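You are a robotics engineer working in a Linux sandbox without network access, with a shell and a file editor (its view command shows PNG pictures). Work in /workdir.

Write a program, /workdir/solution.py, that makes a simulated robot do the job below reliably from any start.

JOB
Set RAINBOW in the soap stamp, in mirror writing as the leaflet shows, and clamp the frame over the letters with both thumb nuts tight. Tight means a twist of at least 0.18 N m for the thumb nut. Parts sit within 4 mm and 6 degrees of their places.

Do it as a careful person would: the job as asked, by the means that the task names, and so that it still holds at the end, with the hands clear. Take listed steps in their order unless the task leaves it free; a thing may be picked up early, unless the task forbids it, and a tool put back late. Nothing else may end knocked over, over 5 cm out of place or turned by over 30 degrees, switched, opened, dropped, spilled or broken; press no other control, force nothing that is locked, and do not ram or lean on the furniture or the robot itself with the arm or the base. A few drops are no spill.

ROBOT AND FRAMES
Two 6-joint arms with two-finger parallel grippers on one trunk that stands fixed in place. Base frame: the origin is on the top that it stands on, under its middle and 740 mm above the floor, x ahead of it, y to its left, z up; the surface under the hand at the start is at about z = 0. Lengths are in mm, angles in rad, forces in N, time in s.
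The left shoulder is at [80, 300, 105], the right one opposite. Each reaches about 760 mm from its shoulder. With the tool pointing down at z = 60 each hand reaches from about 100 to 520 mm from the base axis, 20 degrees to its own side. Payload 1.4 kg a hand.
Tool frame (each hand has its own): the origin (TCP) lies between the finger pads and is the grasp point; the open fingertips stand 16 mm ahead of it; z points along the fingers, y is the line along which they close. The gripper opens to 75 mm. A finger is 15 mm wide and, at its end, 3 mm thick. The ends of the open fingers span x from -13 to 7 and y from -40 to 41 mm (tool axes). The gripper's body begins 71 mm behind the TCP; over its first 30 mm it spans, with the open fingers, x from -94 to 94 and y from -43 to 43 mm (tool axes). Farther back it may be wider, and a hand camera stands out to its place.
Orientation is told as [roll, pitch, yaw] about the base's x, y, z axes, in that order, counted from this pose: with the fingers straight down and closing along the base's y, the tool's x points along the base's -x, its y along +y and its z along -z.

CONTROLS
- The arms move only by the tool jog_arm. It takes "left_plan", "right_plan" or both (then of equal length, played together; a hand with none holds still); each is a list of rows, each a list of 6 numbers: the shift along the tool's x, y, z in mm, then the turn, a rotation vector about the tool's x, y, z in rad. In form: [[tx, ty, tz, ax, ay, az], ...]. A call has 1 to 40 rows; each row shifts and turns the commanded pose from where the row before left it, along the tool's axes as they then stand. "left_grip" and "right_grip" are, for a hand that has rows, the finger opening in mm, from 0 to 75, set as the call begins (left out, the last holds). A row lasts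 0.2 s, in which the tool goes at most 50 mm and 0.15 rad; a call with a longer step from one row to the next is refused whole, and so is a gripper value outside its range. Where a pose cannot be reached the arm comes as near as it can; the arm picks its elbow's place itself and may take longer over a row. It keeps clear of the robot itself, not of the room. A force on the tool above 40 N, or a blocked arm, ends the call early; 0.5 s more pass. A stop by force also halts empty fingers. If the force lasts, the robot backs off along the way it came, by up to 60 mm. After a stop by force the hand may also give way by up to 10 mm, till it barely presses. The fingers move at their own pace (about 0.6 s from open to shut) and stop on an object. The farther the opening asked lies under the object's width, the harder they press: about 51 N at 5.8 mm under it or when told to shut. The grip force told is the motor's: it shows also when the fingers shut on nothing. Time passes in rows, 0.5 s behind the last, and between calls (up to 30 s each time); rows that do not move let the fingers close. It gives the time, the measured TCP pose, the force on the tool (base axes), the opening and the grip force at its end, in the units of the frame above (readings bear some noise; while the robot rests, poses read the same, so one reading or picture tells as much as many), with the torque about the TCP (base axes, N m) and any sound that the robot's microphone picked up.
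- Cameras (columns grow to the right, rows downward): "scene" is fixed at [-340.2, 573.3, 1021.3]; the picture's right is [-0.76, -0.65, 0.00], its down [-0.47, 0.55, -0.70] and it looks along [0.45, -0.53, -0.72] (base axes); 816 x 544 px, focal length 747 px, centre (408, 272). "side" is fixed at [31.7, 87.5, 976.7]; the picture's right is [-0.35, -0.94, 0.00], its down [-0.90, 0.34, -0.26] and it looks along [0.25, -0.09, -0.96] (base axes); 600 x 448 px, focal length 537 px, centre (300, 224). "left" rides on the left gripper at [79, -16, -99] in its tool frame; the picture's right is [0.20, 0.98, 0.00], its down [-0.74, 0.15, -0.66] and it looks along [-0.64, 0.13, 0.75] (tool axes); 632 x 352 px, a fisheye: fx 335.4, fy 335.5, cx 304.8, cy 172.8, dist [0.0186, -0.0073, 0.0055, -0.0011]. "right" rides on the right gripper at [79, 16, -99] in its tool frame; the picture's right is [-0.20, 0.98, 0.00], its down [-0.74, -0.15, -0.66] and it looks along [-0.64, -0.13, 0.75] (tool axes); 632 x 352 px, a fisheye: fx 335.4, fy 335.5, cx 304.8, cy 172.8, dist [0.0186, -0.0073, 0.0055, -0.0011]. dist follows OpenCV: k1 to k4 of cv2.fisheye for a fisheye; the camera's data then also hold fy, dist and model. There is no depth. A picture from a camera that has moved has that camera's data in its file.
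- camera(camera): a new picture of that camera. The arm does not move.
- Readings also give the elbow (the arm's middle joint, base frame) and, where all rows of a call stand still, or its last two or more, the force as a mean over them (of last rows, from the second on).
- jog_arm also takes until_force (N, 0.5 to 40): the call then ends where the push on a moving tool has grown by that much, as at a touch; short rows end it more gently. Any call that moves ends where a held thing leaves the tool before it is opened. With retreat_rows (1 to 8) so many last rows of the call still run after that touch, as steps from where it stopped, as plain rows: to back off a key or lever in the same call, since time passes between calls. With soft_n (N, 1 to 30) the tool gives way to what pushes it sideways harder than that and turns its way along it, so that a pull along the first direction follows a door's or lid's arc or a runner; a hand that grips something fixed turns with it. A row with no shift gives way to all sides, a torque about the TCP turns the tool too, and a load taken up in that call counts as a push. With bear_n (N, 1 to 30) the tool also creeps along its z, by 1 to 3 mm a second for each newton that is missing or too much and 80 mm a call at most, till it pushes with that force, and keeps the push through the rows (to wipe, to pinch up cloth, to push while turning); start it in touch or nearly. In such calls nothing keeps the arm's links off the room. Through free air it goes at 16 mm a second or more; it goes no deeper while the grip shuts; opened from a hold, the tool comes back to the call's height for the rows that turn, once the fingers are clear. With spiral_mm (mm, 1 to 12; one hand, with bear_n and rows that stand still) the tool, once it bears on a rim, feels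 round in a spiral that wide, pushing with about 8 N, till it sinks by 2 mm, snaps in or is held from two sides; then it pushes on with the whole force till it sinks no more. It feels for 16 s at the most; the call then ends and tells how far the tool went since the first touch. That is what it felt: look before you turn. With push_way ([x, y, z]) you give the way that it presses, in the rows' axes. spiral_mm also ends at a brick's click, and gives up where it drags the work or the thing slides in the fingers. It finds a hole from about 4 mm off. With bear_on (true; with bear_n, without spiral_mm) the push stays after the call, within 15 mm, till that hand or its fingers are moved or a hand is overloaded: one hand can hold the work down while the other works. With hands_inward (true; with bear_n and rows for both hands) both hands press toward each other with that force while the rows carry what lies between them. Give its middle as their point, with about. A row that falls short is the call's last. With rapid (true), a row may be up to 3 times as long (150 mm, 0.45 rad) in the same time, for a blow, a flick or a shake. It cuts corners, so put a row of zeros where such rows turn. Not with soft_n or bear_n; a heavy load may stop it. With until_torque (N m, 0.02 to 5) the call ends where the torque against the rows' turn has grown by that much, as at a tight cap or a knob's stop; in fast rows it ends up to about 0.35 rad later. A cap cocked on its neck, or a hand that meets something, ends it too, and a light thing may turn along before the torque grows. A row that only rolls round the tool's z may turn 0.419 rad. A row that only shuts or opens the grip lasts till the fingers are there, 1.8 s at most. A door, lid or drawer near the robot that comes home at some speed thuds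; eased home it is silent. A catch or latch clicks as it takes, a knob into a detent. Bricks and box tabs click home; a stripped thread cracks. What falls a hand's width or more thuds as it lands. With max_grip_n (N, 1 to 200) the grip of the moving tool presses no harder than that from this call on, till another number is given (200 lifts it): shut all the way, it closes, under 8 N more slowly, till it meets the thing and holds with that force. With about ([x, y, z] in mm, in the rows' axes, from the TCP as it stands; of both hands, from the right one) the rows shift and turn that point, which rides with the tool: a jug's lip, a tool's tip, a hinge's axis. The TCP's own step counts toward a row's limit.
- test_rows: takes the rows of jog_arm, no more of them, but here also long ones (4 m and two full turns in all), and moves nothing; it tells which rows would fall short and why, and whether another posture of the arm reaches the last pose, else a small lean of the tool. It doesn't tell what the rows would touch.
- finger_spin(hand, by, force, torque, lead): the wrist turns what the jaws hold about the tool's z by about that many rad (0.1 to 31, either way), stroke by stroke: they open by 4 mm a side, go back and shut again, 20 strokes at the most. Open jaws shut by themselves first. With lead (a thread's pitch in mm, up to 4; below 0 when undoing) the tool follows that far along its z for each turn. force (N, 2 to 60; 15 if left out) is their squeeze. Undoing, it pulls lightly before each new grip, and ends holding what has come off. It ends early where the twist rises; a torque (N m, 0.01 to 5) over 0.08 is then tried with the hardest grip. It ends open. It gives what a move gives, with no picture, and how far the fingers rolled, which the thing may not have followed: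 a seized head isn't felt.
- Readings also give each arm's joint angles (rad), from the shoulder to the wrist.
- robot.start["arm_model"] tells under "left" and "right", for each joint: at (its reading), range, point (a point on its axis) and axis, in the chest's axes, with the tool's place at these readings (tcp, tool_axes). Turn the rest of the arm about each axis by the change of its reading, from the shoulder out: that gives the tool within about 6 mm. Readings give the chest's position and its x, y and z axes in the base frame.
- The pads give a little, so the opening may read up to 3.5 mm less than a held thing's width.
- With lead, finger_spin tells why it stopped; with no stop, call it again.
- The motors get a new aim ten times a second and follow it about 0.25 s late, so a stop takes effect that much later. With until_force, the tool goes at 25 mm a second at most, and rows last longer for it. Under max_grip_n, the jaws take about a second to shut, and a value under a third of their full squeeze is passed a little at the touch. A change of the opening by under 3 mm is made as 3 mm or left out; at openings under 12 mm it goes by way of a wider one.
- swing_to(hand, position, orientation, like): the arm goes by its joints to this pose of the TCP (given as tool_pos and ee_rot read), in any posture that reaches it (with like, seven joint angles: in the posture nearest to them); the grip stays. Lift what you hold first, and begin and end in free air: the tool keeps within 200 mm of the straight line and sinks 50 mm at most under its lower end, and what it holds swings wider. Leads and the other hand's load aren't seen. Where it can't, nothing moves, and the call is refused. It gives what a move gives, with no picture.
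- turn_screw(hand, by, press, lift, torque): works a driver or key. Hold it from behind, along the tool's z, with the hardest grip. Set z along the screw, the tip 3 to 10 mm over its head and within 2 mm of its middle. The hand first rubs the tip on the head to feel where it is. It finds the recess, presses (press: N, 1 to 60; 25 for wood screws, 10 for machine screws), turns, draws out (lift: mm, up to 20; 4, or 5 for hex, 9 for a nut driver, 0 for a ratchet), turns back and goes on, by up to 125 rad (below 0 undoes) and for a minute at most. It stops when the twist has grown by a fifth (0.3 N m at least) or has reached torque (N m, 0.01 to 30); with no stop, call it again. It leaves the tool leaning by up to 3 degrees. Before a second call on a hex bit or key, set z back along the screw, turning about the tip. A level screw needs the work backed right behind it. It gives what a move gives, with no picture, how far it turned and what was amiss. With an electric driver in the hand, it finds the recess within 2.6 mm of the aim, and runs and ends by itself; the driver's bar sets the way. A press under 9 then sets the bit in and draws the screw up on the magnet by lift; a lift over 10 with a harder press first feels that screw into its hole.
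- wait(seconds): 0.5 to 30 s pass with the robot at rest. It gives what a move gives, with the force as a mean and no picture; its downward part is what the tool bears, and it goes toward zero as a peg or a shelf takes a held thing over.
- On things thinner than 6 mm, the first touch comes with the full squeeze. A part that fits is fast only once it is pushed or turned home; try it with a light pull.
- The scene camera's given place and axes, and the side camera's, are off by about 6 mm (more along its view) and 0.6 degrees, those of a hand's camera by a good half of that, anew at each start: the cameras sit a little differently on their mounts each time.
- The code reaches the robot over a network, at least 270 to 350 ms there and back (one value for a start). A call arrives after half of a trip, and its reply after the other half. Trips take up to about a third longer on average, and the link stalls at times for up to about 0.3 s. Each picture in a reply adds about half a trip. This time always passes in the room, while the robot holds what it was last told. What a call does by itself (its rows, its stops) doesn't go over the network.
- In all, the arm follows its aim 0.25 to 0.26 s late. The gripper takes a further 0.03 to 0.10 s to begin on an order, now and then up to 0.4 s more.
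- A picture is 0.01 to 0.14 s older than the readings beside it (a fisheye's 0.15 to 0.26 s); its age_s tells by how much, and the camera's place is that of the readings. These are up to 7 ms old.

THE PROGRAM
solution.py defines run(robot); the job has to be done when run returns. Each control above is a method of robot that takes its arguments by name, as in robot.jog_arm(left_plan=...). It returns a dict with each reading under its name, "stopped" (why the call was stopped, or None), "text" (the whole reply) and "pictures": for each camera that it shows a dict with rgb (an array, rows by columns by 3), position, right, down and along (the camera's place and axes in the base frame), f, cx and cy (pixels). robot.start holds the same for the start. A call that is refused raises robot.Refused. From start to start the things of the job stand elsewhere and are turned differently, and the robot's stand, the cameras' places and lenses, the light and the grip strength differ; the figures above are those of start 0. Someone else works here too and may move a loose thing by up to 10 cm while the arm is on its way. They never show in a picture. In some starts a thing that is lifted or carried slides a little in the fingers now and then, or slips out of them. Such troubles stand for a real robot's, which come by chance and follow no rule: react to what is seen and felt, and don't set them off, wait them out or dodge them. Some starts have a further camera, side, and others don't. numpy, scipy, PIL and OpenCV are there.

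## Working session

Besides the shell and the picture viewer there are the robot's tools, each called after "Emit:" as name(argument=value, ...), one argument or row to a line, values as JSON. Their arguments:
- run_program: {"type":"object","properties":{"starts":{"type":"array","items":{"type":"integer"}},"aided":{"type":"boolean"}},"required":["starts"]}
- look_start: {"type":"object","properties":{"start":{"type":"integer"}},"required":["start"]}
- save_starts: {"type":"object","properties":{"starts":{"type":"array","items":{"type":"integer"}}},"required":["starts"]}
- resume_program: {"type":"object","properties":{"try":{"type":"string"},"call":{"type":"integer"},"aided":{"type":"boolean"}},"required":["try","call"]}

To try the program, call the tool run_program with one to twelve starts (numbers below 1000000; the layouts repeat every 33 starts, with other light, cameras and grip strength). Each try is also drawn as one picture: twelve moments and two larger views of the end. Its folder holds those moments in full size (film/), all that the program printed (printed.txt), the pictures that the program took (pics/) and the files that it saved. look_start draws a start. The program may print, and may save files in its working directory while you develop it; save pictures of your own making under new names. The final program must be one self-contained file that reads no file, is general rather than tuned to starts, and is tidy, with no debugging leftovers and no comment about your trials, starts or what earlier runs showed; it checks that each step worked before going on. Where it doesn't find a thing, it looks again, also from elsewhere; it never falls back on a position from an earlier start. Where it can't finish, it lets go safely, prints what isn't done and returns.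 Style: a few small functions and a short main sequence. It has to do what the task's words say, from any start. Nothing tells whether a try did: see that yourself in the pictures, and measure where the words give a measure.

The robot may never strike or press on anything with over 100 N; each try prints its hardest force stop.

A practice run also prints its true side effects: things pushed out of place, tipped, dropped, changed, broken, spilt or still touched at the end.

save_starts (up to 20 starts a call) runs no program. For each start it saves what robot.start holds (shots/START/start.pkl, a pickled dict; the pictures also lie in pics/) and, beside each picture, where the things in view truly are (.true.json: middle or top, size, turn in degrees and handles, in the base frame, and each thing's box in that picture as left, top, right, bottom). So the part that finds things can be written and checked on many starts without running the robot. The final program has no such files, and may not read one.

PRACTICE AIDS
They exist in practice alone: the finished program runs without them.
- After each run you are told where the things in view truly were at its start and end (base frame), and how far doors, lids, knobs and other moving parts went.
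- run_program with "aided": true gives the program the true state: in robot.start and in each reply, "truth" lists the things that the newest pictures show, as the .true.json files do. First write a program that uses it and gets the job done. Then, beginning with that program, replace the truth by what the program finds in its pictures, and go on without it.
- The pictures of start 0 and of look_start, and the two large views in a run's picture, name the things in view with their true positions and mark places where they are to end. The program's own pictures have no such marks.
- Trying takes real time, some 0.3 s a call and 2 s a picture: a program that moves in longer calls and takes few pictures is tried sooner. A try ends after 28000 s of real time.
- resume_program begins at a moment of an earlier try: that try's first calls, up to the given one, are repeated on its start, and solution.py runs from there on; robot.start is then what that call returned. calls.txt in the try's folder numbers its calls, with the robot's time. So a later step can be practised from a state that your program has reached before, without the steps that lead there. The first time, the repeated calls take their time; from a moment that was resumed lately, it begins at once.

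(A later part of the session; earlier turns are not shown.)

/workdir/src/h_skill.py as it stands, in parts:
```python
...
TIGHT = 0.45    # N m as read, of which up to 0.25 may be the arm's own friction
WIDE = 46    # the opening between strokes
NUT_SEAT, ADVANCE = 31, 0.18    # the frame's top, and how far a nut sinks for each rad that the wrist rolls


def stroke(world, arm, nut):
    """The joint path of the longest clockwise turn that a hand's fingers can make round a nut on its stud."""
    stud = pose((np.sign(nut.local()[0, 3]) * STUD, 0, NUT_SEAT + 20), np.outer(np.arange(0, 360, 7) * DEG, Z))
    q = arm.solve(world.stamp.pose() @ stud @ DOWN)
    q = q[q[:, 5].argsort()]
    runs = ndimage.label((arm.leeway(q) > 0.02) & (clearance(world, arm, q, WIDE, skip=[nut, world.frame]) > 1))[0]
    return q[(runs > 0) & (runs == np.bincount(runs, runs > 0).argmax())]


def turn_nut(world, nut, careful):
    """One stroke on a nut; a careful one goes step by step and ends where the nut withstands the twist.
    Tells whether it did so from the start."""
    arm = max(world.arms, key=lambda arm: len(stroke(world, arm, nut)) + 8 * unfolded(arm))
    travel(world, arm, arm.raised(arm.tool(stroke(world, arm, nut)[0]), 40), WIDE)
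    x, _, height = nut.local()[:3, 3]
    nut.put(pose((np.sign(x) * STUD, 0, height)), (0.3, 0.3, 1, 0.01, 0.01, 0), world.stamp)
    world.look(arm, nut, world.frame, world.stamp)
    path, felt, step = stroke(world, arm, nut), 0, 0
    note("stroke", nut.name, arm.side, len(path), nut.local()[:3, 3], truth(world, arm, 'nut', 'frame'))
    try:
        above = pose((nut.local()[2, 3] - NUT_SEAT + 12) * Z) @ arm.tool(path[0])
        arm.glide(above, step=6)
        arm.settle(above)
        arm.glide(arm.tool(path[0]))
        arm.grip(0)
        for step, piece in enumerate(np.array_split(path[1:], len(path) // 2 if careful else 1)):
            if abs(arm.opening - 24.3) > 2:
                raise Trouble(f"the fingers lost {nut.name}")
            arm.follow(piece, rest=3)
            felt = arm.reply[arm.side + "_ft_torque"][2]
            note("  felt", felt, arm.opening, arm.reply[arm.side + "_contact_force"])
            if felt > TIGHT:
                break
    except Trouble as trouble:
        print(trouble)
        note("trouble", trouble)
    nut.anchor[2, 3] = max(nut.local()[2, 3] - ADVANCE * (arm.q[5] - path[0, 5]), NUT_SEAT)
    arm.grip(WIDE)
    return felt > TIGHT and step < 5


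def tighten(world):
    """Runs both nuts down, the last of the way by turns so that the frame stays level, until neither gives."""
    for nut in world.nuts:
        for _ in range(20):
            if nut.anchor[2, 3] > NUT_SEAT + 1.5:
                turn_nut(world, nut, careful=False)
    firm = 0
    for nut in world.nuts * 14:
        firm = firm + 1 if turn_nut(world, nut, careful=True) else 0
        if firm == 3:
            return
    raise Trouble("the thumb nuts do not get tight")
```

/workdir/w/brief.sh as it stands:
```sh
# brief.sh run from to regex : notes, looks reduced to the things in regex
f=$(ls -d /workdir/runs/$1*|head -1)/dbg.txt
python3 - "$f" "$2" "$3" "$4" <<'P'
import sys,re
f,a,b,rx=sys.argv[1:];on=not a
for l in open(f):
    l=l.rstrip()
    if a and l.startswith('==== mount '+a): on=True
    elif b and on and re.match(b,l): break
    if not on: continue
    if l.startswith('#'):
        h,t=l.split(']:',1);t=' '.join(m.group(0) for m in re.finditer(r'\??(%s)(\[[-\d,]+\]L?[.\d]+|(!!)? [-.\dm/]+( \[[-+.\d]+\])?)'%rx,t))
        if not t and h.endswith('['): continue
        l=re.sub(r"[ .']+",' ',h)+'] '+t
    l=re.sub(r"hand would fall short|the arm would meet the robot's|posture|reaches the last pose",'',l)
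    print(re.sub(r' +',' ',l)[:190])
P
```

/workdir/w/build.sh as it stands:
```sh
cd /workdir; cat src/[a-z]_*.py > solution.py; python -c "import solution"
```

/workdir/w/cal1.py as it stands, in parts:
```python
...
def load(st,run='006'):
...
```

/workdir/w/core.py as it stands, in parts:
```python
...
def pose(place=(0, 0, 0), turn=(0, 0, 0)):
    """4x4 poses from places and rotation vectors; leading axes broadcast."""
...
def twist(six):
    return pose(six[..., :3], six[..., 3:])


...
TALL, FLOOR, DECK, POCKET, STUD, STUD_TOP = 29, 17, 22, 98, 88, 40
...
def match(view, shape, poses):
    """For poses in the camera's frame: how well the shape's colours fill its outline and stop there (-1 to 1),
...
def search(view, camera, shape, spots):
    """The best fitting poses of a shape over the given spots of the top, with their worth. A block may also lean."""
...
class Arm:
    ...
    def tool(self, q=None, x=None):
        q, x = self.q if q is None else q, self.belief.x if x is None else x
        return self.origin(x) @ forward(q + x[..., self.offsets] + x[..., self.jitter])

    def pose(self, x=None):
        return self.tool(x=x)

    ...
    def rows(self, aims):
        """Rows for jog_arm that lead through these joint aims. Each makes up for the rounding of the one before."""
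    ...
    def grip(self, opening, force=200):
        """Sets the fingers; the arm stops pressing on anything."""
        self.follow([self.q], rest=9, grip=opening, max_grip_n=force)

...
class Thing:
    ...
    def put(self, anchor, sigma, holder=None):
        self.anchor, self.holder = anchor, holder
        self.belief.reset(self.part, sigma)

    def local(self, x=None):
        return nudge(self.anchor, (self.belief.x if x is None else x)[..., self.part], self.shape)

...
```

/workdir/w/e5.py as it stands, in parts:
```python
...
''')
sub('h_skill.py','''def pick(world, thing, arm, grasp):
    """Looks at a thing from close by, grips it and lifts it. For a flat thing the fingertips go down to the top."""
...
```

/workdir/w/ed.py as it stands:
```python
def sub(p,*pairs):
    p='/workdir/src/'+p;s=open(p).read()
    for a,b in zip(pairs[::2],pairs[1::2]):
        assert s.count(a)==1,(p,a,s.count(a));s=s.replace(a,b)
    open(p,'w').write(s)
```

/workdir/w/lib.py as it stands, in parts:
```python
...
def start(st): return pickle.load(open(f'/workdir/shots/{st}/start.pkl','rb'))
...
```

View /workdir/runs/038_start6/film.png

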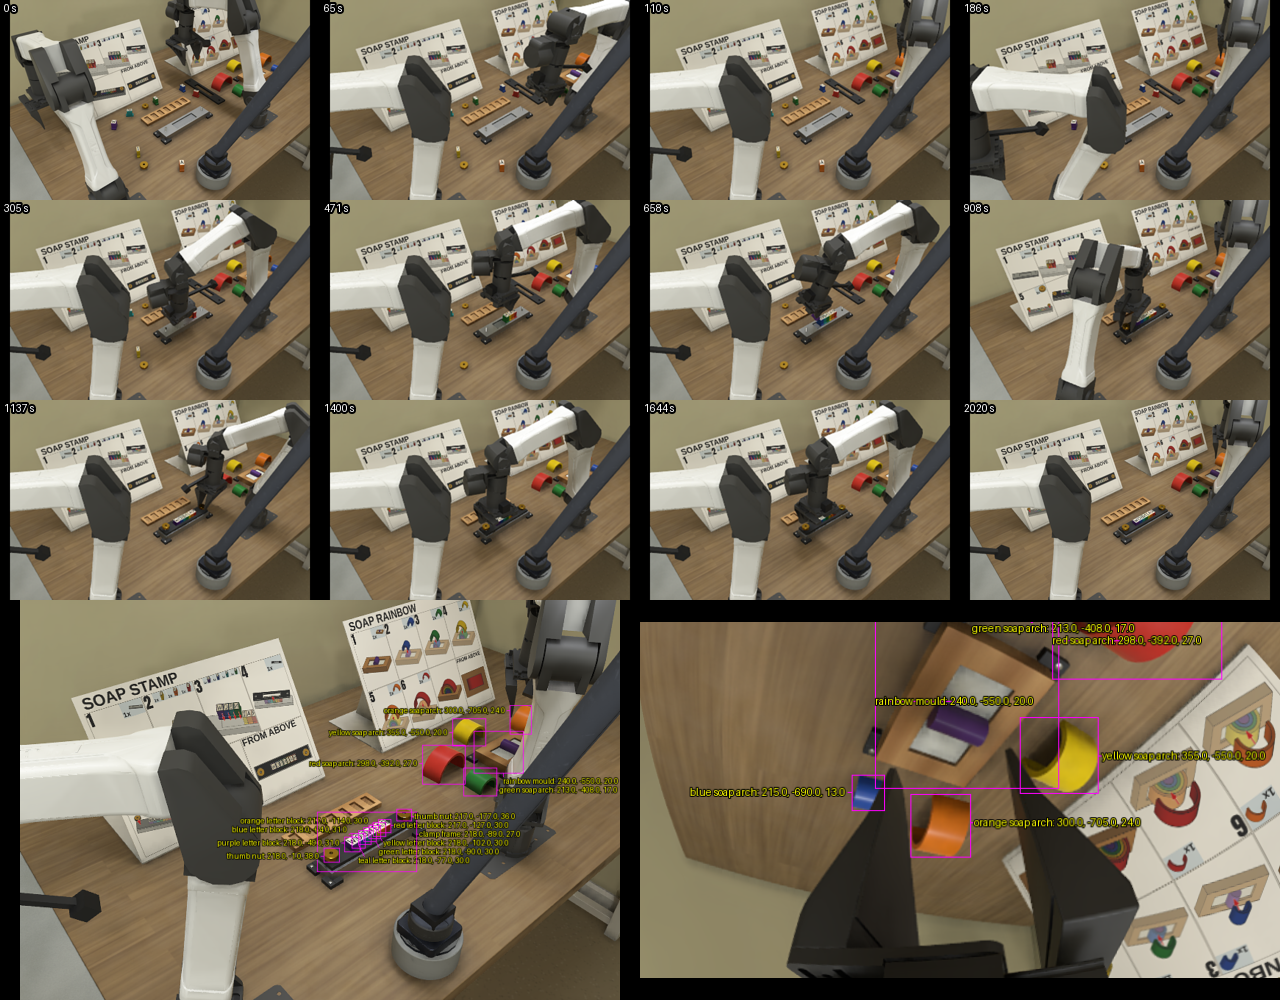

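```bash
cd /workdir; cat > w/strokes.py <<'E'
import sys,re,glob
for d in sorted(glob.glob(f'/workdir/runs/{sys.argv[1]}*')):
    print(d[-11:]);rows=[]
    for l in open(d+'/dbg.txt'):
        if l.startswith('stroke'):
            m=re.match(r'stroke nut (\d) (\w)\w+ (\d+) \[(.*?)\]',l);z=float(m[4].split()[2])
            t=re.search(r'thumb \[.*?, .*?, (.*?)\] yaw (\S+)',l)
            rows.append([m[1],f"{z:.1f}/{float(t[1])-6:.0f}" if t else f'{z:.1f}',[]])
        elif l.startswith('  felt'): rows[-1][2].append(float(l.split()[1]))
    for n in '12': print('  ',n,' '.join(f"{r[1]}"+(f"({len(r[2])}:{r[2][-1]:.2f})" if len(r[2])>1 or r[2] and r[2][0]>.2 else '') for r in rows if r[0]==n))
E
python w/strokes.py 038; python w/strokes.py 036
```

```text
038_start12
   1 37.6/37 37.2/36 36.8/35 35.4/35 33.2/34 33.1/33(18:0.20) 31.8/33(17:0.10) 28.7/32(17:0.49) 29.4/31(3:0.47)
   2 38.5/37 38.6/36 37.7/35 37.2/35 36.6/34 36.0/34 35.3/33 34.6/32 34.0/32 33.3/31 31.2/30(1:0.40) 29.1/30(1:0.47) 30.3/30(1:0.49) 30.5/30(2:0.69) 30.5/30(1:0.46)
038_start13
   1 38.0/37 37.8/36 35.8/35 35.5/35 36.0/34 35.2/33 34.1/33 31.6/32 28.7/31(4:0.46) 29.2/31(3:0.50)
   2 38.5/37 38.5/36 37.9/35 37.7/35 37.3/34 36.5/33 35.7/33 35.2/32 34.5/31 33.6/31(1:0.74) 32.0/30(1:0.34) 30.3/30(1:0.53)
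038_start15
   1 37.5/37 36.7/36 36.2/35 35.6/35 34.9/34 34.4/33 33.6/33 32.9/32 32.4/31(17:0.11) 30.8/31(5:0.59) 30.9/31(1:0.59)
   2 37.5/37 36.8/36 36.0/35 35.6/35 35.0/34 34.5/34 34.0/33 33.5/32 32.9/32 32.2/31(14:0.50) 32.1/30(1:0.47)
038_start17
   1 37.3/37 36.9/36 36.1/35 35.4/35 35.0/34 34.5/33 33.6/33 32.9/32 29.9/31(17:0.06) 28.5/31(17:0.18) 30.2/30(4:0.48) 30.2/30(2:0.55) 31.0/30(2:0.72) 31.0/30(2:0.66) 31.0/30(2:0.64)
   2 38.0/37 36.8/36 36.1/35 34.8/35 33.1/34 32.9/33(17:0.16) 33.4/33(17:0.13) 32.3/32(17:0.11) 30.1/32(17:0.17) 30.1/31(6:0.60) 29.7/31(1:0.52)
/038_start6
   1 36.9/37 36.3/36 35.8/35 35.4/35 35.7/34 34.8/33 33.9/33 33.2/32 30.9/31 29.4/31(18:0.66) 30.1/30(2:0.74) 29.7/30(11:0.70) 29.0/30(1:0.75) 29.8/30(1:0.55) 30.8/30(1:0.62)
   2 35.6/37 34.2/36 34.2/35 33.0/35 34.8/34(17:0.06) 35.9/33(17:0.07) 34.5/33(17:0.05) 33.7/32(17:0.07) 33.1/32(3:0.61)
/038_start8
   1 37.5/37 37.6/36 37.1/35 35.8/35 34.9/34 34.3/33 33.6/33 32.9/32 31.5/31(18:0.08) 32.0/31(11:0.63) 33.4/30(1:0.69) 33.6/30(1:0.63) 33.3/30(1:0.73) 33.3/30(1:0.73)
   2 37.7/37 37.1/36 36.3/35 34.5/35 32.9/34 32.2/33(17:0.10) 32.1/33(17:0.04) 31.9/32(17:0.31) 32.8/31(7:0.48) 34.4/31(1:0.50)
036_start11
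   1 
   2 
036_start24
   1 37.5/37 36.9/36 36.1/35 35.4/35 35.1/34 34.6/33 34.0/33 33.2/32 32.0/32 31.5/31(17:0.68) 31.6/30(1:0.71) 32.4/30(1:0.69) 32.9/30(1:0.72) 32.8/30(1:0.75)
   2 37.7/37(1:0.25) 36.0/36(1:0.32) 34.8/35(1:0.25) 34.1/35 33.4/34(1:0.26) 32.2/33 31.7/33(18:0.16) 31.6/32(18:0.22) 31.0/31(18:0.35) 31.0/31(2:0.64)
036_start27
   1 38.0/37 37.5/36 36.6/35 35.7/35 35.1/34 33.0/33 31.1/33(17:0.11) 30.9/32(17:0.07) 30.4/31(17:0.08) 29.6/31(5:0.47) 30.0/31(1:0.49) 30.6/31(3:0.69)
   2 37.4/37 36.3/36 35.6/35 34.8/35 33.5/34 32.0/33 30.6/33(18:0.08) 30.8/32(18:0.17) 29.9/31(18:0.15) 29.8/30(9:0.59) 29.7/30(1:0.65)
036_start28
   1 38.0/37 39.2/36 37.3/35 34.0/35 33.1/34 32.5/33(17:0.09) 31.3/33(17:0.05) 30.9/32(17:0.29) 31.0/32 31.2/32(7:0.46) 31.0/31(3:0.48)
   2 37.5/37 39.1/36 38.9/35 36.3/35 35.0/34 34.3/33 33.8/33 33.4/32 32.7/31 30.5/30(10:0.55) 29.3/30(3:0.70) 30.3/30(1:0.61) 29.8/30(1:0.60) 29.9/30(1:0.67) 29.1/30(1:0.66)
/036_start4
   1 38.1/37 37.3/36 34.9/35 34.2/35 34.5/35 33.3/35 32.1/34 32.3/33(18:0.10) 30.7/33 27.9/33 29.4/33(18:0.15) 29.2/32(18:0.18) 27.7/31(18:0.12) 28.1/30(9:0.49) 29.5/30(2:0.54) 29.1/30(13:0.64) 29.0/30 29.9/30 28.4/30 28.0/30 28.4/30
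   2 36.0/31 35.3/31 33.2/31 30.3/31 31.2/31 29.8/31 28.3/31 30.3/31 31.4/31 32.1/32(17:0.06) 32.2/32(17:0.10) 31.5/32(17:0.09) 30.7/32(17:0.10) 29.4/32 27.9/32 27.8/32(17:0.07) 29.4/32 31.1/32(17:0.06)
```

```bash
cd /workdir; cat > w/idle.py <<'E'
import sys,re,glob,numpy as np
for d in sorted(glob.glob(f'/workdir/runs/03[2-9]*')+glob.glob(f'/workdir/runs/04*')):
    rows=[]
    try: L=open(d+'/dbg.txt').readlines()
    except: continue
    for l in L:
        if l.startswith('stroke'):
            m=re.match(r'stroke nut (\d) (\w)\w+ (\d+) \[(.*?)\]',l);rows.append([m[1]+m[2],[]])
        elif l.startswith('  felt'): rows[-1][1].append(float(l.split()[1]))
    for n in sorted({r[0] for r in rows}):
        R=[r[1] for r in rows if r[0]==n]
        ends=[r[0] for r in R[:5] if len(r)==1];free=[r for r in R if len(r)>15 and max(r)<.4];last=[r for r in R if r][-2:]
        print(d[-11:],n,'ends',np.round(ends,2),'first5',[f'{min(r[:5]):.2f}-{max(r[:5]):.2f}' for r in free[:2]],'last',[r[-3:] for r in last])
E
python w/idle.py | cut -c1-200
```

```text
032_start16 1l ends [0.07 0.07 0.06 0.09 0.08] first5 ['0.04-0.15'] last [[0.56], [0.47]]
032_start16 2l ends [0.05 0.06 0.05 0.06 0.05] first5 [] last [[0.16, 0.1], [0.6]]
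/032_start5 1l ends [0.1  0.09 0.11 0.08 0.07] first5 ['0.03-0.07', '0.04-0.09'] last [[0.09, 0.74], [0.04, 0.74]]
/032_start5 2l ends [0.07 0.05 0.09 0.12 0.09] first5 ['0.05-0.09', '0.05-0.09'] last [[0.45, 0.44, 0.49], [0.51]]
/032_start9 1r ends [0.28 0.14 0.15 0.12 0.14] first5 ['0.08-0.16'] last [[0.11, 0.11, 0.12], [0.14, 0.53]]
/032_start9 2r ends [0.05 0.07 0.08 0.07 0.09] first5 [] last [[0.56], [0.67]]
036_start24 1l ends [0.09 0.09 0.09 0.08 0.09] first5 [] last [[0.72], [0.75]]
036_start24 2l ends [0.25 0.32 0.25 0.16 0.26] first5 ['0.08-0.16', '0.11-0.17'] last [[0.2, 0.12, 0.35], [0.35, 0.64]]
036_start27 1l ends [0.08 0.08 0.09 0.03 0.06] first5 ['0.05-0.09', '0.04-0.09'] last [[0.49], [0.44, 0.14, 0.69]]
036_start27 2l ends [0.1  0.15 0.12 0.09 0.09] first5 ['0.07-0.12', '0.08-0.14'] last [[0.21, 0.23, 0.59], [0.65]]
036_start28 1l ends [0.04 0.05 0.06 0.03 0.08] first5 ['0.06-0.10', '0.04-0.12'] last [[0.4, 0.44, 0.46], [0.26, 0.43, 0.48]]
036_start28 2l ends [0.08 0.06 0.06 0.07 0.05] first5 [] last [[0.67], [0.66]]
/036_start4 1r ends [0.14 0.12 0.16] first5 ['0.05-0.14', '0.04-0.13'] last [[0.17, 0.54], [0.26, 0.18, 0.64]]
/036_start4 2r ends [0.04 0.04] first5 ['0.04-0.10', '0.02-0.08'] last [[0.07, 0.04, 0.07], [0.02, 0.08, 0.06]]
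037_start11 1l ends [0.08 0.07 0.12 0.08 0.04] first5 [] last [[0.04, 0.37, 0.5], [0.5]]
037_start11 2l ends [0.12 0.12 0.07 0.07 0.12] first5 [] last [[0.38], [0.58]]
038_start12 1r ends [0.03 0.07 0.06 0.04 0.07] first5 ['0.08-0.11', '0.05-0.09'] last [[0.42, 0.31, 0.49], [0.31, 0.42, 0.47]]
038_start12 2r ends [0.06 0.06 0.08 0.08 0.06] first5 [] last [[0.44, 0.69], [0.46]]
038_start13 1r ends [0.04 0.06 0.07 0.06 0.1 ] first5 [] last [[0.39, 0.44, 0.46], [0.28, 0.4, 0.5]]
038_start13 2r ends [0.06 0.07 0.05 0.08 0.06] first5 [] last [[0.34], [0.53]]
038_start15 1r ends [0.08 0.09 0.07 0.04 0.07] first5 ['0.05-0.12'] last [[0.41, 0.16, 0.59], [0.59]]
038_start15 2r ends [0.08 0.11 0.1  0.06 0.04] first5 [] last [[0.32, 0.41, 0.5], [0.47]]
038_start17 1l ends [0.1  0.1  0.11 0.1  0.13] first5 ['0.07-0.12', '0.07-0.09'] last [[-0.02, 0.66], [0.03, 0.64]]
038_start17 2l ends [0.18 0.12 0.09 0.06 0.07] first5 ['0.07-0.12', '0.09-0.13'] last [[0.18, 0.17, 0.6], [0.52]]
/038_start6 1r ends [0.08 0.07 0.11 0.05 0.1 ] first5 [] last [[0.55], [0.62]]
/038_start6 2r ends [0.1  0.1  0.07 0.07] first5 ['0.06-0.08', '0.07-0.11'] last [[0.11, 0.08, 0.07], [0.31, 0.41, 0.61]]
/038_start8 1r ends [0.05 0.08 0.09 0.06 0.08] first5 ['0.05-0.11'] last [[0.73], [0.73]]
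/038_start8 2r ends [0.1  0.06 0.05 0.07 0.08] first5 ['0.06-0.10', '0.04-0.08'] last [[0.44, 0.44, 0.48], [0.5]]
```

```bash
cd /workdir/w; python - <<'E'
from ed import sub
sub('h_skill.py', '''NUT_SEAT, ADVANCE = 31, 0.18    # the frame's top, and how far a nut sinks for each rad that the wrist rolls
''', '''NUT_SEAT, PITCH = 31, 1    # the frame's top, and how far a nut sinks in one turn
''', '''def turn_nut(world, nut, careful):
    """One stroke on a nut; a careful one goes step by step and ends where the nut withstands the twist.
    Tells whether it did so from the start."""
''', '''def turn_nut(world, nut):
    """One stroke on a nut. Near the frame it goes step by step and ends where the nut withstands the twist.
    Tells whether it did so from the start."""
''', '''    x, _, height = nut.local()[:3, 3]
    nut.put(pose((np.sign(x) * STUD, 0, height)), (0.3, 0.3, 1, 0.01, 0.01, 0), world.stamp)
''', '''    nut.put(nut.anchor, (0.3, 0.3, 1.3, 0.01, 0.01, 0), world.stamp)
''', '''    path, felt, step = stroke(world, arm, nut), 0, 0
''', '''    path, careful, felt, step = stroke(world, arm, nut), nut.anchor[2, 3] < NUT_SEAT + 1.8, 0, 0
''', '''        above = pose((nut.local()[2, 3] - NUT_SEAT + 12) * Z) @ arm.tool(path[0])
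''', '''        above = pose((max(nut.anchor[2, 3], nut.local()[2, 3]) - NUT_SEAT + 12) * Z) @ arm.tool(path[0])
''', '''    nut.anchor[2, 3] = max(nut.local()[2, 3] - ADVANCE * (arm.q[5] - path[0, 5]), NUT_SEAT)
    arm.grip(WIDE)
    return felt > TIGHT and step < 5
''', '''    nut.anchor[2, 3] = max(nut.anchor[2, 3] - PITCH * (arm.q[5] - path[0, 5]) / (2 * np.pi), NUT_SEAT)
    arm.grip(WIDE)
    return careful and felt > TIGHT and step < 5
''', '''    """Runs both nuts down, the last of the way by turns so that the frame stays level, until neither gives."""
    for nut in world.nuts:
        for _ in range(20):
            if nut.anchor[2, 3] > NUT_SEAT + 1.5:
                turn_nut(world, nut, careful=False)
    firm = 0
    for nut in world.nuts * 14:
        firm = firm + 1 if turn_nut(world, nut, careful=True) else 0
''', '''    """Runs the nuts down by turns, so that the frame stays level, until neither gives."""
    firm = 0
    for nut in world.nuts * 24:
        firm = firm + 1 if turn_nut(world, nut) else 0
''', "stud = pose((np.sign(nut.local()[0, 3]) * STUD, 0, NUT_SEAT + 20)", "stud = pose((nut.anchor[0, 3], 0, NUT_SEAT + 20)")
E
grep -n "slot = inv" ../src/h_skill.py; grep -E "short|trouble" ../runs/038_start15/dbg.txt | cut -c1-330; sh brief.sh 038_start15 "nut 2" "stroke" "nut 2" | head -40
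```

```text
223:            slot = inv(world.stamp.pose()) @ place
trouble the robot is in the way of its right arm
trouble the robot is in the way of its right arm
trouble the left arm was stopped: out of reach
trouble nut 2 is not where it was
==== mount nut 2 at call 363
plan nut 2 right 134 direct cost=2.0 direct=2.0 least=1.6 tool=[[-0.0, 0.0, -1.0], [0.0, -0.0, 18.0]]
#69 c367 look r [392 25 77 ] [ nut 2 ] nut 2!! .00m.01/1/.00/1
trouble nut 2 is not where it was
#70 c375 look l [391 26 117 ] [ nut 2 ] 
#71 c382 look r [389 28 118 ] [ nut 2 ] 
#72 c385 look r [391 20 107 ] [ nut 2 ] 
#75 c394 look r [227 -45 164 ] [] ?nut 2[98,125].72 nut 2 .67m.70/1/.97/1
plan nut 2 left 314 direct cost=1.9 direct=1.9 least=1.6 tool=[[0.0, -0.0, -1.0], [-0.0, 0.0, 18.0]]
#77 c401 look l [ 99 126 72 ] [ nut 2 ] nut 2 .84m.77/1/.85/1
grip nut 2 [ 0.08 0.08 -1.03 0. 0. -0. ] [-2.6, -0.5, 12.3]
#78 c411 look l [218 47 86 ] [ nut 2 , stamp , frame ] nut 2 .75m.71/.97/.78/1
hold nut 2 24.8 [ 0.83 -0.08 -1.36 -0. -0.01 0. ]
#79 c413 look l [216 45 66 ] [ nut 2 , stamp , frame ] nut 2 .76m.69/.97/.81/0
hold nut 2 24.8 [ 0.78 -0.09 -1.24 -0.01 -0. 0. ]
tap [-1.72 4.7 ] [-1.89 4.85] 2.9
tap [0. 0.] [-0.34 1.37] 0.2
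#80 c427 look l [216 46 100 ] [ nut 2 , stamp ] nut 2 .86m.78/1/.77/1
after nut 2 True [ 0.48 0.97 0.19 -0. -0.01 0. ]
#81 c434 look r [ 211 -128 93 ] [ nut 1 , frame , stamp ] 
```

```bash
cd /workdir/w; grep -n -B12 -A6 "left arm was stopped" ../runs/038_start15/dbg.txt | cut -c1-200; python - <<'E'
import pickle
L=pickle.load(open('/workdir/runs/038_start15/log.pkl','rb'))
for i,(n,k,r) in enumerate(L):
    if n=='jog_arm' and 'short by' in r['text']: print(i,[l for l in r['text'].split('\n') if 'short' in l], len(list(k.values())[0]))
E
```

```text
95-   c201 test_rows: None | 
96-   c202 test_rows: None | 
97-   c203 test_rows: None | 
98-   c204 test_rows: None | 
99-   c205 test_rows: None | 
100-   c206 test_rows: None | 
101-   c207 test_rows: None | 
102-   c208 test_rows: None | 
103-trouble the robot is in the way of its right arm
104-plan O left 1115 [ 110. -120.    0.] cost=6.9 direct=8.0 least=2.3 tool=[[-0.0, -0.0, -1.0], [0.0, 1.0, 31.0]]
105-#44 c216 look l [ 121. -182.   93.] ['O']: O .78m.76/1/.78/1
106-   c217 jog_arm: None | 
107:trouble the left arm was stopped: out of reach
108-plan O left 469 [ 110. -135.    0.] cost=6.8 direct=8.1 least=2.3 tool=[[0.0, 0.0, -1.0], [0.0, 1.5, 31.0]]
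109-   c218 jog_arm: None | 
110-   c219 jog_arm: None | 
111-#45 c223 look l [ 127. -183.   87.] ['O']: stamp .48m.47/.64/.96/3 frame .89m.59/.31/.99/1 O .82m.77/1/.91/1
112-grip O [ 0.14  0.   -3.1   0.    0.    0.  ] [2.1, -5.8, 0.9]
113-#46 c233 look l [ 113. -134.   60.] ['O']: O .81m.70/.85/.93/1 stamp .49m.46/.53/.91/2 frame .93m.64/.38/.99/1
217 ['left hand out of reach, approached as far as the arm can: row 5 (row 5: the arm would meet the other arm; short by 4.0 mm and 0.0 rad)'] 19
218 ['left hand out of reach, approached as far as the arm can: row 3 (row 3: the arm would meet the other arm; short by 5.0 mm and 0.0 rad)'] 5
219 ['left hand out of reach, approached as far as the arm can: row 3 (row 3: the arm would meet the other arm; short by 18.0 mm and 0.035 rad)'] 16
```

```bash
cd /workdir/w; sh build.sh
```

```text
(no output)
```

Emit:
run_program(
  starts=[19,20,21,22,23,25,26,30],
  aided=true,
)

```text
start 19: the program ran to its end; ended at 2512 s after 893 calls; force stops 0; side effects: none; picture: runs/039_start19/film.png
truly, at the start (base frame, mm): red letter block middle [410.0, 300.0, 15.0], turned 29.0 degrees; orange letter block middle [260.0, 207.0, 15.0], turned -84.0 degrees; yellow letter block middle [384.0, -79.0, 15.0], turned 168.0 degrees; green letter block middle [163.0, -13.0, 15.0], turned 177.0 degrees; teal letter block middle [364.0, 21.0, 15.0], turned -2.0 degrees; blue letter block middle [159.0, 259.0, 15.0], turned 5.0 degrees; purple letter block middle [343.0, 243.0, 15.0], turned 177.0 degrees; clamp frame middle [205.0, -141.0, 4.0], turned -176.0 degrees; thumb nut middle [152.0, 121.0, 6.0], turned -57.0 degrees; thumb nut middle [71.0, 128.0, 6.0], turned 91.0 degrees; red soap arch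 middle [298.0, -242.0, 27.0], turned -86.0 degrees; yellow soap arch middle [355.0, -400.0, 20.0], turned -93.0 degrees; rainbow leaflet middle [532.0, -400.0, 133.0], turned -90.0 degrees; green soap arch middle [213.0, -258.0, 17.0], turned -94.0 degrees; rainbow mould middle [240.0, -400.0, 20.0], turned -90.0 degrees; stamp leaflet middle [553.0, 76.0, 133.0], turned -89.0 degrees
truly, at the end (base frame, mm): red letter block middle [216.0, 19.0, 30.0], turned -91.0 degrees; orange letter block middle [216.0, 33.0, 30.0], turned -91.0 degrees; yellow letter block middle [216.0, 45.0, 30.0], turned -91.0 degrees; green letter block middle [216.0, 57.0, 30.0], turned 89.0 degrees; teal letter block middle [217.0, 70.0, 30.0], turned -91.0 degrees; blue letter block middle [217.0, 84.0, 30.0], turned -91.0 degrees; purple letter block middle [217.0, 99.0, 30.0], turned -91.0 degrees; clamp frame middle [217.0, 60.0, 27.0], turned -91.0 degrees; thumb nut middle [216.0, -28.0, 37.0], turned -125.0 degrees; thumb nut middle [218.0, 148.0, 36.0], turned -114.0 degrees; blue soap arch middle [215.0, -540.0, 13.0], turned -85.0 degrees; rainbow mould middle [240.0, -400.0, 20.0], turned -90.0 degrees; orange soap arch middle [300.0, -555.0, 24.0], turned -87.0 degrees; yellow soap arch middle [355.0, -400.0, 20.0], turned -93.0 degrees; green soap arch middle [213.0, -258.0, 17.0], turned -94.0 degrees; red soap arch middle [298.0, -242.0, 27.0], turned -86.0 degrees
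the robot is in the way of its right arm
the robot is in the way of its left arm
O does not go into the pocket
the right arm was stopped: out of reach
RAINBOW is set and clamped.
cpu 140 MB 268

start 20: the program ran to its end; ended at 2018 s after 725 calls; force stops 0; side effects: none; picture: runs/039_start20/film.png
truly, at the start (base frame, mm): red letter block middle [425.0, -174.0, 15.0], turned 77.0 degrees; orange letter block middle [257.0, 74.0, 15.0], turned 77.0 degrees; yellow letter block middle [292.0, 22.0, 15.0], turned 160.0 degrees; green letter block middle [378.0, -221.0, 15.0], turned 162.0 degrees; teal letter block middle [171.0, 7.0, 15.0], turned -110.0 degrees; blue letter block middle [311.0, 84.0, 15.0], turned 130.0 degrees; purple letter block middle [250.0, 135.0, 15.0], turned -180.0 degrees; clamp frame middle [237.0, -337.0, 4.0], turned 179.0 degrees; thumb nut middle [420.0, -130.0, 6.0], turned -149.0 degrees; thumb nut middle [113.0, -13.0, 6.0], turned 86.0 degrees; red soap arch middle [298.0, -442.0, 27.0], turned -86.0 degrees; letter rack middle [315.0, -140.0, 6.0], turned -90.0 degrees; soap stamp body middle [217.0, -140.0, 20.0], turned -90.0 degrees; green soap arch middle [213.0, -458.0, 17.0], turned -94.0 degrees; stamp leaflet middle [570.0, -64.0, 133.0], turned -95.0 degrees; yellow soap arch middle [355.0, -600.0, 20.0], turned -93.0 degrees
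truly, at the end (base frame, mm): red letter block middle [217.0, -183.0, 30.0], turned -91.0 degrees; orange letter block middle [217.0, -169.0, 30.0], turned -91.0 degrees; yellow letter block middle [217.0, -157.0, 30.0], turned -91.0 degrees; green letter block middle [217.0, -145.0, 30.0], turned -91.0 degrees; teal letter block middle [217.0, -132.0, 30.0], turned -91.0 degrees; blue letter block middle [217.0, -118.0, 30.0], turned -91.0 degrees; purple letter block middle [218.0, -103.0, 30.0], turned -91.0 degrees; clamp frame middle [218.0, -142.0, 27.0], turned -91.0 degrees; thumb nut middle [216.0, -229.0, 36.0], turned 36.0 degrees; thumb nut middle [218.0, -53.0, 37.0], turned 66.0 degrees; green soap arch middle [213.0, -458.0, 17.0], turned -94.0 degrees; red soap arch middle [298.0, -442.0, 27.0], turned -86.0 degrees; rainbow mould middle [240.0, -600.0, 20.0], turned -90.0 degrees; yellow soap arch middle [355.0, -600.0, 20.0], turned -93.0 degrees; blue soap arch middle [215.0, -740.0, 13.0], turned -85.0 degrees; orange soap arch middle [300.0, -755.0, 24.0], turned -87.0 degrees
RAINBOW is set and clamped.
cpu 98 MB 271

start 21: the program ran to its end; ended at 2098 s after 784 calls; force stops 0; side effects: none; picture: runs/039_start21/film.png
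truly, at the start (base frame, mm): red letter block middle [377.0, -71.0, 15.0], turned -27.0 degrees; orange letter block middle [280.0, -108.0, 15.0], turned 105.0 degrees; yellow letter block middle [301.0, -158.0, 15.0], turned 164.0 degrees; green letter block middle [137.0, -216.0, 15.0], turned 104.0 degrees; teal letter block middle [370.0, -155.0, 15.0], turned -119.0 degrees; blue letter block middle [105.0, 174.0, 15.0], turned -160.0 degrees; purple letter block middle [275.0, 65.0, 15.0], turned -151.0 degrees; clamp frame middle [290.0, -212.0, 4.0], turned 0.0 degrees; thumb nut middle [264.0, 272.0, 6.0], turned -104.0 degrees; thumb nut middle [147.0, -11.0, 6.0], turned 165.0 degrees; red soap arch middle [298.0, -342.0, 27.0], turned -86.0 degrees; green soap arch middle [213.0, -358.0, 17.0], turned -94.0 degrees; yellow soap arch middle [355.0, -500.0, 20.0], turned -93.0 degrees; rainbow leaflet middle [529.0, -500.0, 133.0], turned -90.0 degrees; rainbow mould middle [240.0, -500.0, 20.0], turned -90.0 degrees; letter rack middle [319.0, 27.0, 6.0], turned -87.0 degrees
truly, at the end (base frame, mm): red letter block middle [217.0, -81.0, 30.0], turned -91.0 degrees; orange letter block middle [217.0, -67.0, 30.0], turned -91.0 degrees; yellow letter block middle [217.0, -55.0, 30.0], turned -91.0 degrees; green letter block middle [217.0, -43.0, 30.0], turned 89.0 degrees; teal letter block middle [217.0, -29.0, 30.0], turned -91.0 degrees; blue letter block middle [217.0, -16.0, 30.0], turned 89.0 degrees; purple letter block middle [218.0, 0.0, 30.0], turned -91.0 degrees; clamp frame middle [218.0, -39.0, 27.0], turned 89.0 degrees; thumb nut middle [218.0, 49.0, 37.0], turned -165.0 degrees; thumb nut middle [216.0, -127.0, 36.0], turned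 3.0 degrees; rainbow mould middle [240.0, -500.0, 20.0], turned -90.0 degrees; green soap arch middle [213.0, -358.0, 17.0], turned -94.0 degrees; red soap arch middle [298.0, -342.0, 27.0], turned -86.0 degrees; yellow soap arch middle [355.0, -500.0, 20.0], turned -93.0 degrees; blue soap arch middle [215.0, -640.0, 13.0], turned -85.0 degrees; orange soap arch middle [300.0, -655.0, 24.0], turned -87.0 degrees
the robot is in the way of its right arm
the robot is in the way of its right arm
the robot is in the way of its left arm
the robot is in the way of its right arm
RAINBOW is set and clamped.
cpu 126 MB 271

start 22: the program ran to its end; ended at 2087 s after 784 calls; force stops 0; side effects: none; picture: runs/039_start22/film.png
truly, at the start (base frame, mm): red letter block middle [376.0, -68.0, 15.0], turned 86.0 degrees; orange letter block middle [139.0, -54.0, 15.0], turned 64.0 degrees; yellow letter block middle [368.0, 7.0, 15.0], turned 28.0 degrees; green letter block middle [376.0, -164.0, 15.0], turned 114.0 degrees; teal letter block middle [380.0, -123.0, 15.0], turned 107.0 degrees; blue letter block middle [390.0, -249.0, 15.0], turned 45.0 degrees; purple letter block middle [362.0, -382.0, 15.0], turned 79.0 degrees; clamp frame middle [290.0, -312.0, 4.0], turned 0.0 degrees; thumb nut middle [62.0, -99.0, 6.0], turned -129.0 degrees; thumb nut middle [277.0, 20.0, 6.0], turned -37.0 degrees; red soap arch middle [298.0, -442.0, 27.0], turned -86.0 degrees; letter rack middle [315.0, -140.0, 6.0], turned -90.0 degrees; soap stamp body middle [217.0, -140.0, 20.0], turned -90.0 degrees; green soap arch middle [213.0, -458.0, 17.0], turned -94.0 degrees; stamp leaflet middle [555.0, -33.0, 133.0], turned -96.0 degrees;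 yellow soap arch middle [355.0, -600.0, 20.0], turned -93.0 degrees
truly, at the end (base frame, mm): red letter block middle [216.0, -182.0, 31.0], turned -90.0 degrees; orange letter block middle [216.0, -169.0, 31.0], turned -90.0 degrees; yellow letter block middle [216.0, -157.0, 31.0], turned 90.0 degrees; green letter block middle [216.0, -145.0, 31.0], turned -90.0 degrees; teal letter block middle [216.0, -131.0, 31.0], turned -90.0 degrees; blue letter block middle [216.0, -118.0, 31.0], turned 90.0 degrees; purple letter block middle [216.0, -102.0, 31.0], turned -90.0 degrees; clamp frame middle [215.0, -141.0, 27.0], turned 90.0 degrees; thumb nut middle [62.0, -99.0, 6.0], turned -129.0 degrees; thumb nut middle [277.0, 20.0, 6.0], turned -37.0 degrees; green soap arch middle [213.0, -458.0, 17.0], turned -94.0 degrees; red soap arch middle [298.0, -442.0, 27.0], turned -86.0 degrees; rainbow mould middle [240.0, -600.0, 20.0], turned -90.0 degrees; yellow soap arch middle [355.0, -600.0, 20.0], turned -93.0 degrees; blue soap arch middle [215.0, -740.0, 13.0], turned -85.0 degrees; orange soap arch middle [300.0, -755.0, 24.0], turned -87.0 degrees
the fingers missed frame
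frame is nowhere to be seen
no way to take frame
frame is nowhere to be seen
Not done: frame could not be put in its place
cpu 197 MB 381

start 23: the program ran to its end; ended at 787 s after 485 calls; force stops 0; side effects: none; picture: runs/039_start23/film.png
truly, at the start (base frame, mm): red letter block middle [301.0, 153.0, 15.0], turned -53.0 degrees; orange letter block middle [126.0, -148.0, 15.0], turned 11.0 degrees; yellow letter block middle [179.0, 184.0, 15.0], turned 64.0 degrees; green letter block middle [400.0, -73.0, 15.0], turned -118.0 degrees; teal letter block middle [129.0, 107.0, 15.0], turned -160.0 degrees; blue letter block middle [149.0, -314.0, 15.0], turned -159.0 degrees; purple letter block middle [269.0, -19.0, 15.0], turned 3.0 degrees; clamp frame middle [271.0, -222.0, 4.0], turned -4.0 degrees; thumb nut middle [277.0, 99.0, 6.0], turned -10.0 degrees; thumb nut middle [155.0, -15.0, 6.0], turned 62.0 degrees; red soap arch middle [298.0, -342.0, 27.0], turned -86.0 degrees; green soap arch middle [213.0, -358.0, 17.0], turned -94.0 degrees; yellow soap arch middle [355.0, -500.0, 20.0], turned -93.0 degrees; rainbow leaflet middle [529.0, -500.0, 133.0], turned -90.0 degrees; rainbow mould middle [240.0, -500.0, 20.0], turned -90.0 degrees; letter rack middle [315.0, -40.0, 6.0], turned -90.0 degrees
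truly, at the end (base frame, mm): red letter block middle [216.0, -82.0, 31.0], turned -90.0 degrees; orange letter block middle [216.0, -68.0, 31.0], turned -90.0 degrees; yellow letter block middle [216.0, -56.0, 31.0], turned 90.0 degrees; green letter block middle [216.0, -44.0, 31.0], turned -90.0 degrees; teal letter block middle [216.0, -31.0, 31.0], turned -90.0 degrees; blue letter block middle [149.0, -314.0, 15.0], turned -159.0 degrees; purple letter block middle [269.0, -19.0, 15.0], turned 3.0 degrees; clamp frame middle [271.0, -222.0, 4.0], turned -4.0 degrees; thumb nut middle [277.0, 99.0, 6.0], turned -10.0 degrees; thumb nut middle [155.0, -15.0, 6.0], turned 62.0 degrees; rainbow mould middle [240.0, -500.0, 20.0], turned -90.0 degrees; green soap arch middle [213.0, -358.0, 17.0], turned -94.0 degrees; red soap arch middle [298.0, -342.0, 27.0], turned -86.0 degrees; yellow soap arch middle [355.0, -500.0, 20.0], turned -93.0 degrees; blue soap arch middle [215.0, -640.0, 13.0], turned -85.0 degrees; orange soap arch middle [300.0, -655.0, 24.0], turned -87.0 degrees
the robot is in the way of its right arm
the robot is in the way of its right arm
the robot is in the way of its right arm
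the robot is in the way of its right arm
the robot is in the way of its right arm
the robot is in the way of its right arm
the robot is in the way of its right arm
the robot is in the way of its right arm
the right arm was stopped: out of reach
the robot is in the way of its right arm
the robot is in the way of its right arm
the robot is in the way of its right arm
the robot is in the way of its right arm
the robot is in the way of its right arm
the robot is in the way of its right arm
the robot is in the way of its right arm
the robot is in the way of its right arm
the robot is in the way of its right arm
the robot is in the way of its right arm
the robot is in the way of its right arm
the robot is in the way of its right arm
the robot is in the way of its right arm
the robot is in the way of its right arm
the robot is in the way of its right arm
the robot is in the way of its right arm
the robot is in the way of its right arm
the robot is in the way of its right arm
the robot is in the way of its right arm
the robot is in the way of its right arm
the robot is in the way of its right arm
the robot is in the way of its right arm
the robot is in the way of its right arm
the robot is in the way of its right arm
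the robot is in the way of its right arm
the robot is in the way of its right arm
the robot is in the way of its right arm
the robot is in the way of its right arm
the robot is in the way of its right arm
the robot is in the way of its right arm
the robot is in the way of its right arm
the robot is in the way of its right arm
the robot is in the way of its right arm
the robot is in the way of its right arm
the robot is in the way of its right arm
the robot is in the way of its right arm
the robot is in the way of its right arm
the robot is in the way of its right arm
the robot is in the way of its right arm
the robot is in the way of its right arm
the robot is in the way of its right arm
the robot is in the way of its right arm
the robot is in the way of its right arm
the robot is in the way of its right arm
the robot is in the way of its right arm
the robot is in the way of its right arm
the robot is in the way of its right arm
the robot is in the way of its right arm
Not done: O could not be put in its place
cpu 161 MB 270

start 25: the program ran to its end; ended at 2421 s after 862 calls; force stops 0; side effects: none; picture: runs/039_start25/film.png
truly, at the start (base frame, mm): red letter block middle [391.0, -104.0, 15.0], turned 95.0 degrees; orange letter block middle [287.0, 124.0, 15.0], turned -11.0 degrees; yellow letter block middle [317.0, 179.0, 15.0], turned 51.0 degrees; green letter block middle [97.0, 105.0, 15.0], turned -123.0 degrees; teal letter block middle [162.0, 107.0, 15.0], turned 93.0 degrees; blue letter block middle [354.0, -285.0, 15.0], turned -93.0 degrees; purple letter block middle [358.0, 167.0, 15.0], turned 166.0 degrees; clamp frame middle [309.0, -215.0, 4.0], turned -7.0 degrees; thumb nut middle [206.0, 144.0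, 6.0], turned 7.0 degrees; thumb nut middle [384.0, 55.0, 6.0], turned -149.0 degrees; red soap arch middle [298.0, -342.0, 27.0], turned -86.0 degrees; green soap arch middle [213.0, -358.0, 17.0], turned -94.0 degrees; yellow soap arch middle [355.0, -500.0, 20.0], turned -93.0 degrees; rainbow leaflet middle [529.0, -500.0, 133.0], turned -90.0 degrees; rainbow mould middle [240.0, -500.0, 20.0], turned -90.0 degrees; letter rack middle [315.0, -40.0, 6.0], turned -90.0 degrees
truly, at the end (base frame, mm): red letter block middle [217.0, -82.0, 30.0], turned -91.0 degrees; orange letter block middle [217.0, -68.0, 30.0], turned -91.0 degrees; yellow letter block middle [217.0, -56.0, 30.0], turned 89.0 degrees; green letter block middle [217.0, -44.0, 30.0], turned -91.0 degrees; teal letter block middle [217.0, -30.0, 30.0], turned -91.0 degrees; blue letter block middle [217.0, -17.0, 30.0], turned -91.0 degrees; purple letter block middle [218.0, -1.0, 30.0], turned -91.0 degrees; clamp frame middle [218.0, -41.0, 27.0], turned 89.0 degrees; thumb nut middle [218.0, 48.0, 37.0], turned 30.0 degrees; thumb nut middle [216.0, -128.0, 36.0], turned 47.0 degrees; rainbow mould middle [240.0, -500.0, 20.0], turned -90.0 degrees; green soap arch middle [213.0, -358.0, 17.0], turned -94.0 degrees; red soap arch middle [298.0, -342.0, 27.0], turned -86.0 degrees; yellow soap arch middle [355.0, -500.0, 20.0], turned -93.0 degrees; blue soap arch middle [215.0, -640.0, 13.0], turned -85.0 degrees; orange soap arch middle [300.0, -655.0, 24.0], turned -87.0 degrees
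the robot is in the way of its right arm
the right arm was stopped: out of reach
the right arm was stopped: stopped in row 7 (right hand): the held thing left the tool; the commanded pose is now the measured one
RAINBOW is set and clamped.
cpu 113 MB 269

start 26: the program ran to its end; ended at 2249 s after 908 calls; force stops 0; side effects: none; picture: runs/039_start26/film.png
truly, at the start (base frame, mm): red letter block middle [249.0, 175.0, 15.0], turned 97.0 degrees; orange letter block middle [118.0, 58.0, 15.0], turned -105.0 degrees; yellow letter block middle [220.0, 218.0, 15.0], turned -8.0 degrees; green letter block middle [295.0, 215.0, 15.0], turned -101.0 degrees; teal letter block middle [123.0, 222.0, 15.0], turned 136.0 degrees; blue letter block middle [182.0, 167.0, 15.0], turned -7.0 degrees; purple letter block middle [223.0, -220.0, 15.0], turned -164.0 degrees; clamp frame middle [247.0, -153.0, 4.0], turned -2.0 degrees; thumb nut middle [368.0, 51.0, 6.0], turned 179.0 degrees; thumb nut middle [398.0, 148.0, 6.0], turned 27.0 degrees; red soap arch middle [298.0, -292.0, 27.0], turned -86.0 degrees; yellow soap arch middle [355.0, -450.0, 20.0], turned -93.0 degrees; rainbow leaflet middle [529.0, -450.0, 133.0], turned -90.0 degrees; green soap arch middle [213.0, -308.0, 17.0], turned -94.0 degrees; rainbow mould middle [240.0, -450.0, 20.0], turned -90.0 degrees; stamp leaflet middle [562.0, 75.0, 133.0], turned -81.0 degrees
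truly, at the end (base frame, mm): red letter block middle [217.0, -32.0, 30.0], turned -91.0 degrees; orange letter block middle [217.0, -18.0, 30.0], turned -91.0 degrees; yellow letter block middle [217.0, -6.0, 30.0], turned -91.0 degrees; green letter block middle [217.0, 6.0, 30.0], turned -91.0 degrees; teal letter block middle [217.0, 20.0, 30.0], turned -91.0 degrees; blue letter block middle [217.0, 33.0, 30.0], turned -91.0 degrees; purple letter block middle [218.0, 49.0, 30.0], turned -91.0 degrees; clamp frame middle [218.0, 11.0, 27.0], turned 89.0 degrees; thumb nut middle [216.0, -78.0, 36.0], turned 148.0 degrees; thumb nut middle [218.0, 98.0, 37.0], turned 23.0 degrees; rainbow mould middle [240.0, -450.0, 20.0], turned -90.0 degrees; blue soap arch middle [215.0, -590.0, 13.0], turned -85.0 degrees; yellow soap arch middle [355.0, -450.0, 20.0], turned -93.0 degrees; orange soap arch middle [300.0, -605.0, 24.0], turned -87.0 degrees; green soap arch middle [213.0, -308.0, 17.0], turned -94.0 degrees; red soap arch middle [298.0, -292.0, 27.0], turned -86.0 degrees
the robot is in the way of its left arm
the robot is in the way of its right arm
the robot is in the way of its right arm
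the robot is in the way of its right arm
the robot is in the way of its left arm
the robot is in the way of its left arm
the robot is in the way of its right arm
the robot is in the way of its right arm
the robot is in the way of its left arm
the robot is in the way of its left arm
the robot is in the way of its left arm
the robot is in the way of its left arm
the robot is in the way of its right arm
the robot is in the way of its left arm
the robot is in the way of its right arm
the robot is in the way of its right arm
the robot is in the way of its right arm
RAINBOW is set and clamped.
cpu 135 MB 275

start 30: the program ran to its end; ended at 1998 s after 711 calls; force stops 0; side effects: none; picture: runs/039_start30/film.png
truly, at the start (base frame, mm): red letter block middle [241.0, -360.0, 15.0], turned 119.0 degrees; orange letter block middle [159.0, -99.0, 15.0], turned 99.0 degrees; yellow letter block middle [209.0, 35.0, 15.0], turned 158.0 degrees; green letter block middle [379.0, -220.0, 15.0], turned -57.0 degrees; teal letter block middle [376.0, -3.0, 15.0], turned 18.0 degrees; blue letter block middle [62.0, -127.0, 15.0], turned -104.0 degrees; purple letter block middle [359.0, -370.0, 15.0], turned -49.0 degrees; clamp frame middle [235.0, -298.0, 4.0], turned -2.0 degrees; thumb nut middle [340.0, 80.0, 6.0], turned -143.0 degrees; thumb nut middle [122.0, 53.0, 6.0], turned -127.0 degrees; red soap arch middle [298.0, -442.0, 27.0], turned -86.0 degrees; letter rack middle [315.0, -140.0, 6.0], turned -90.0 degrees; stamp leaflet middle [540.0, -109.0, 133.0], turned -96.0 degrees; soap stamp body middle [217.0, -140.0, 20.0], turned -90.0 degrees; green soap arch middle [213.0, -458.0, 17.0], turned -94.0 degrees; yellow soap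 arch middle [355.0, -600.0, 20.0], turned -93.0 degrees
truly, at the end (base frame, mm): red letter block middle [217.0, -180.0, 30.0], turned -91.0 degrees; orange letter block middle [217.0, -166.0, 30.0], turned -91.0 degrees; yellow letter block middle [217.0, -154.0, 30.0], turned 89.0 degrees; green letter block middle [217.0, -142.0, 30.0], turned -91.0 degrees; teal letter block middle [217.0, -128.0, 30.0], turned -91.0 degrees; blue letter block middle [217.0, -115.0, 30.0], turned -91.0 degrees; purple letter block middle [218.0, -99.0, 30.0], turned -91.0 degrees; clamp frame middle [218.0, -139.0, 27.0], turned 89.0 degrees; thumb nut middle [216.0, -227.0, 36.0], turned -20.0 degrees; thumb nut middle [218.0, -51.0, 37.0], turned -136.0 degrees; green soap arch middle [213.0, -458.0, 17.0], turned -94.0 degrees; red soap arch middle [298.0, -442.0, 27.0], turned -86.0 degrees; rainbow mould middle [240.0, -600.0, 20.0], turned -90.0 degrees; yellow soap arch middle [355.0, -600.0, 20.0], turned -93.0 degrees; blue soap arch middle [215.0, -740.0, 13.0], turned -85.0 degrees; orange soap arch middle [300.0, -755.0, 24.0], turned -87.0 degrees
RAINBOW is set and clamped.
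cpu 95 MB 270
```

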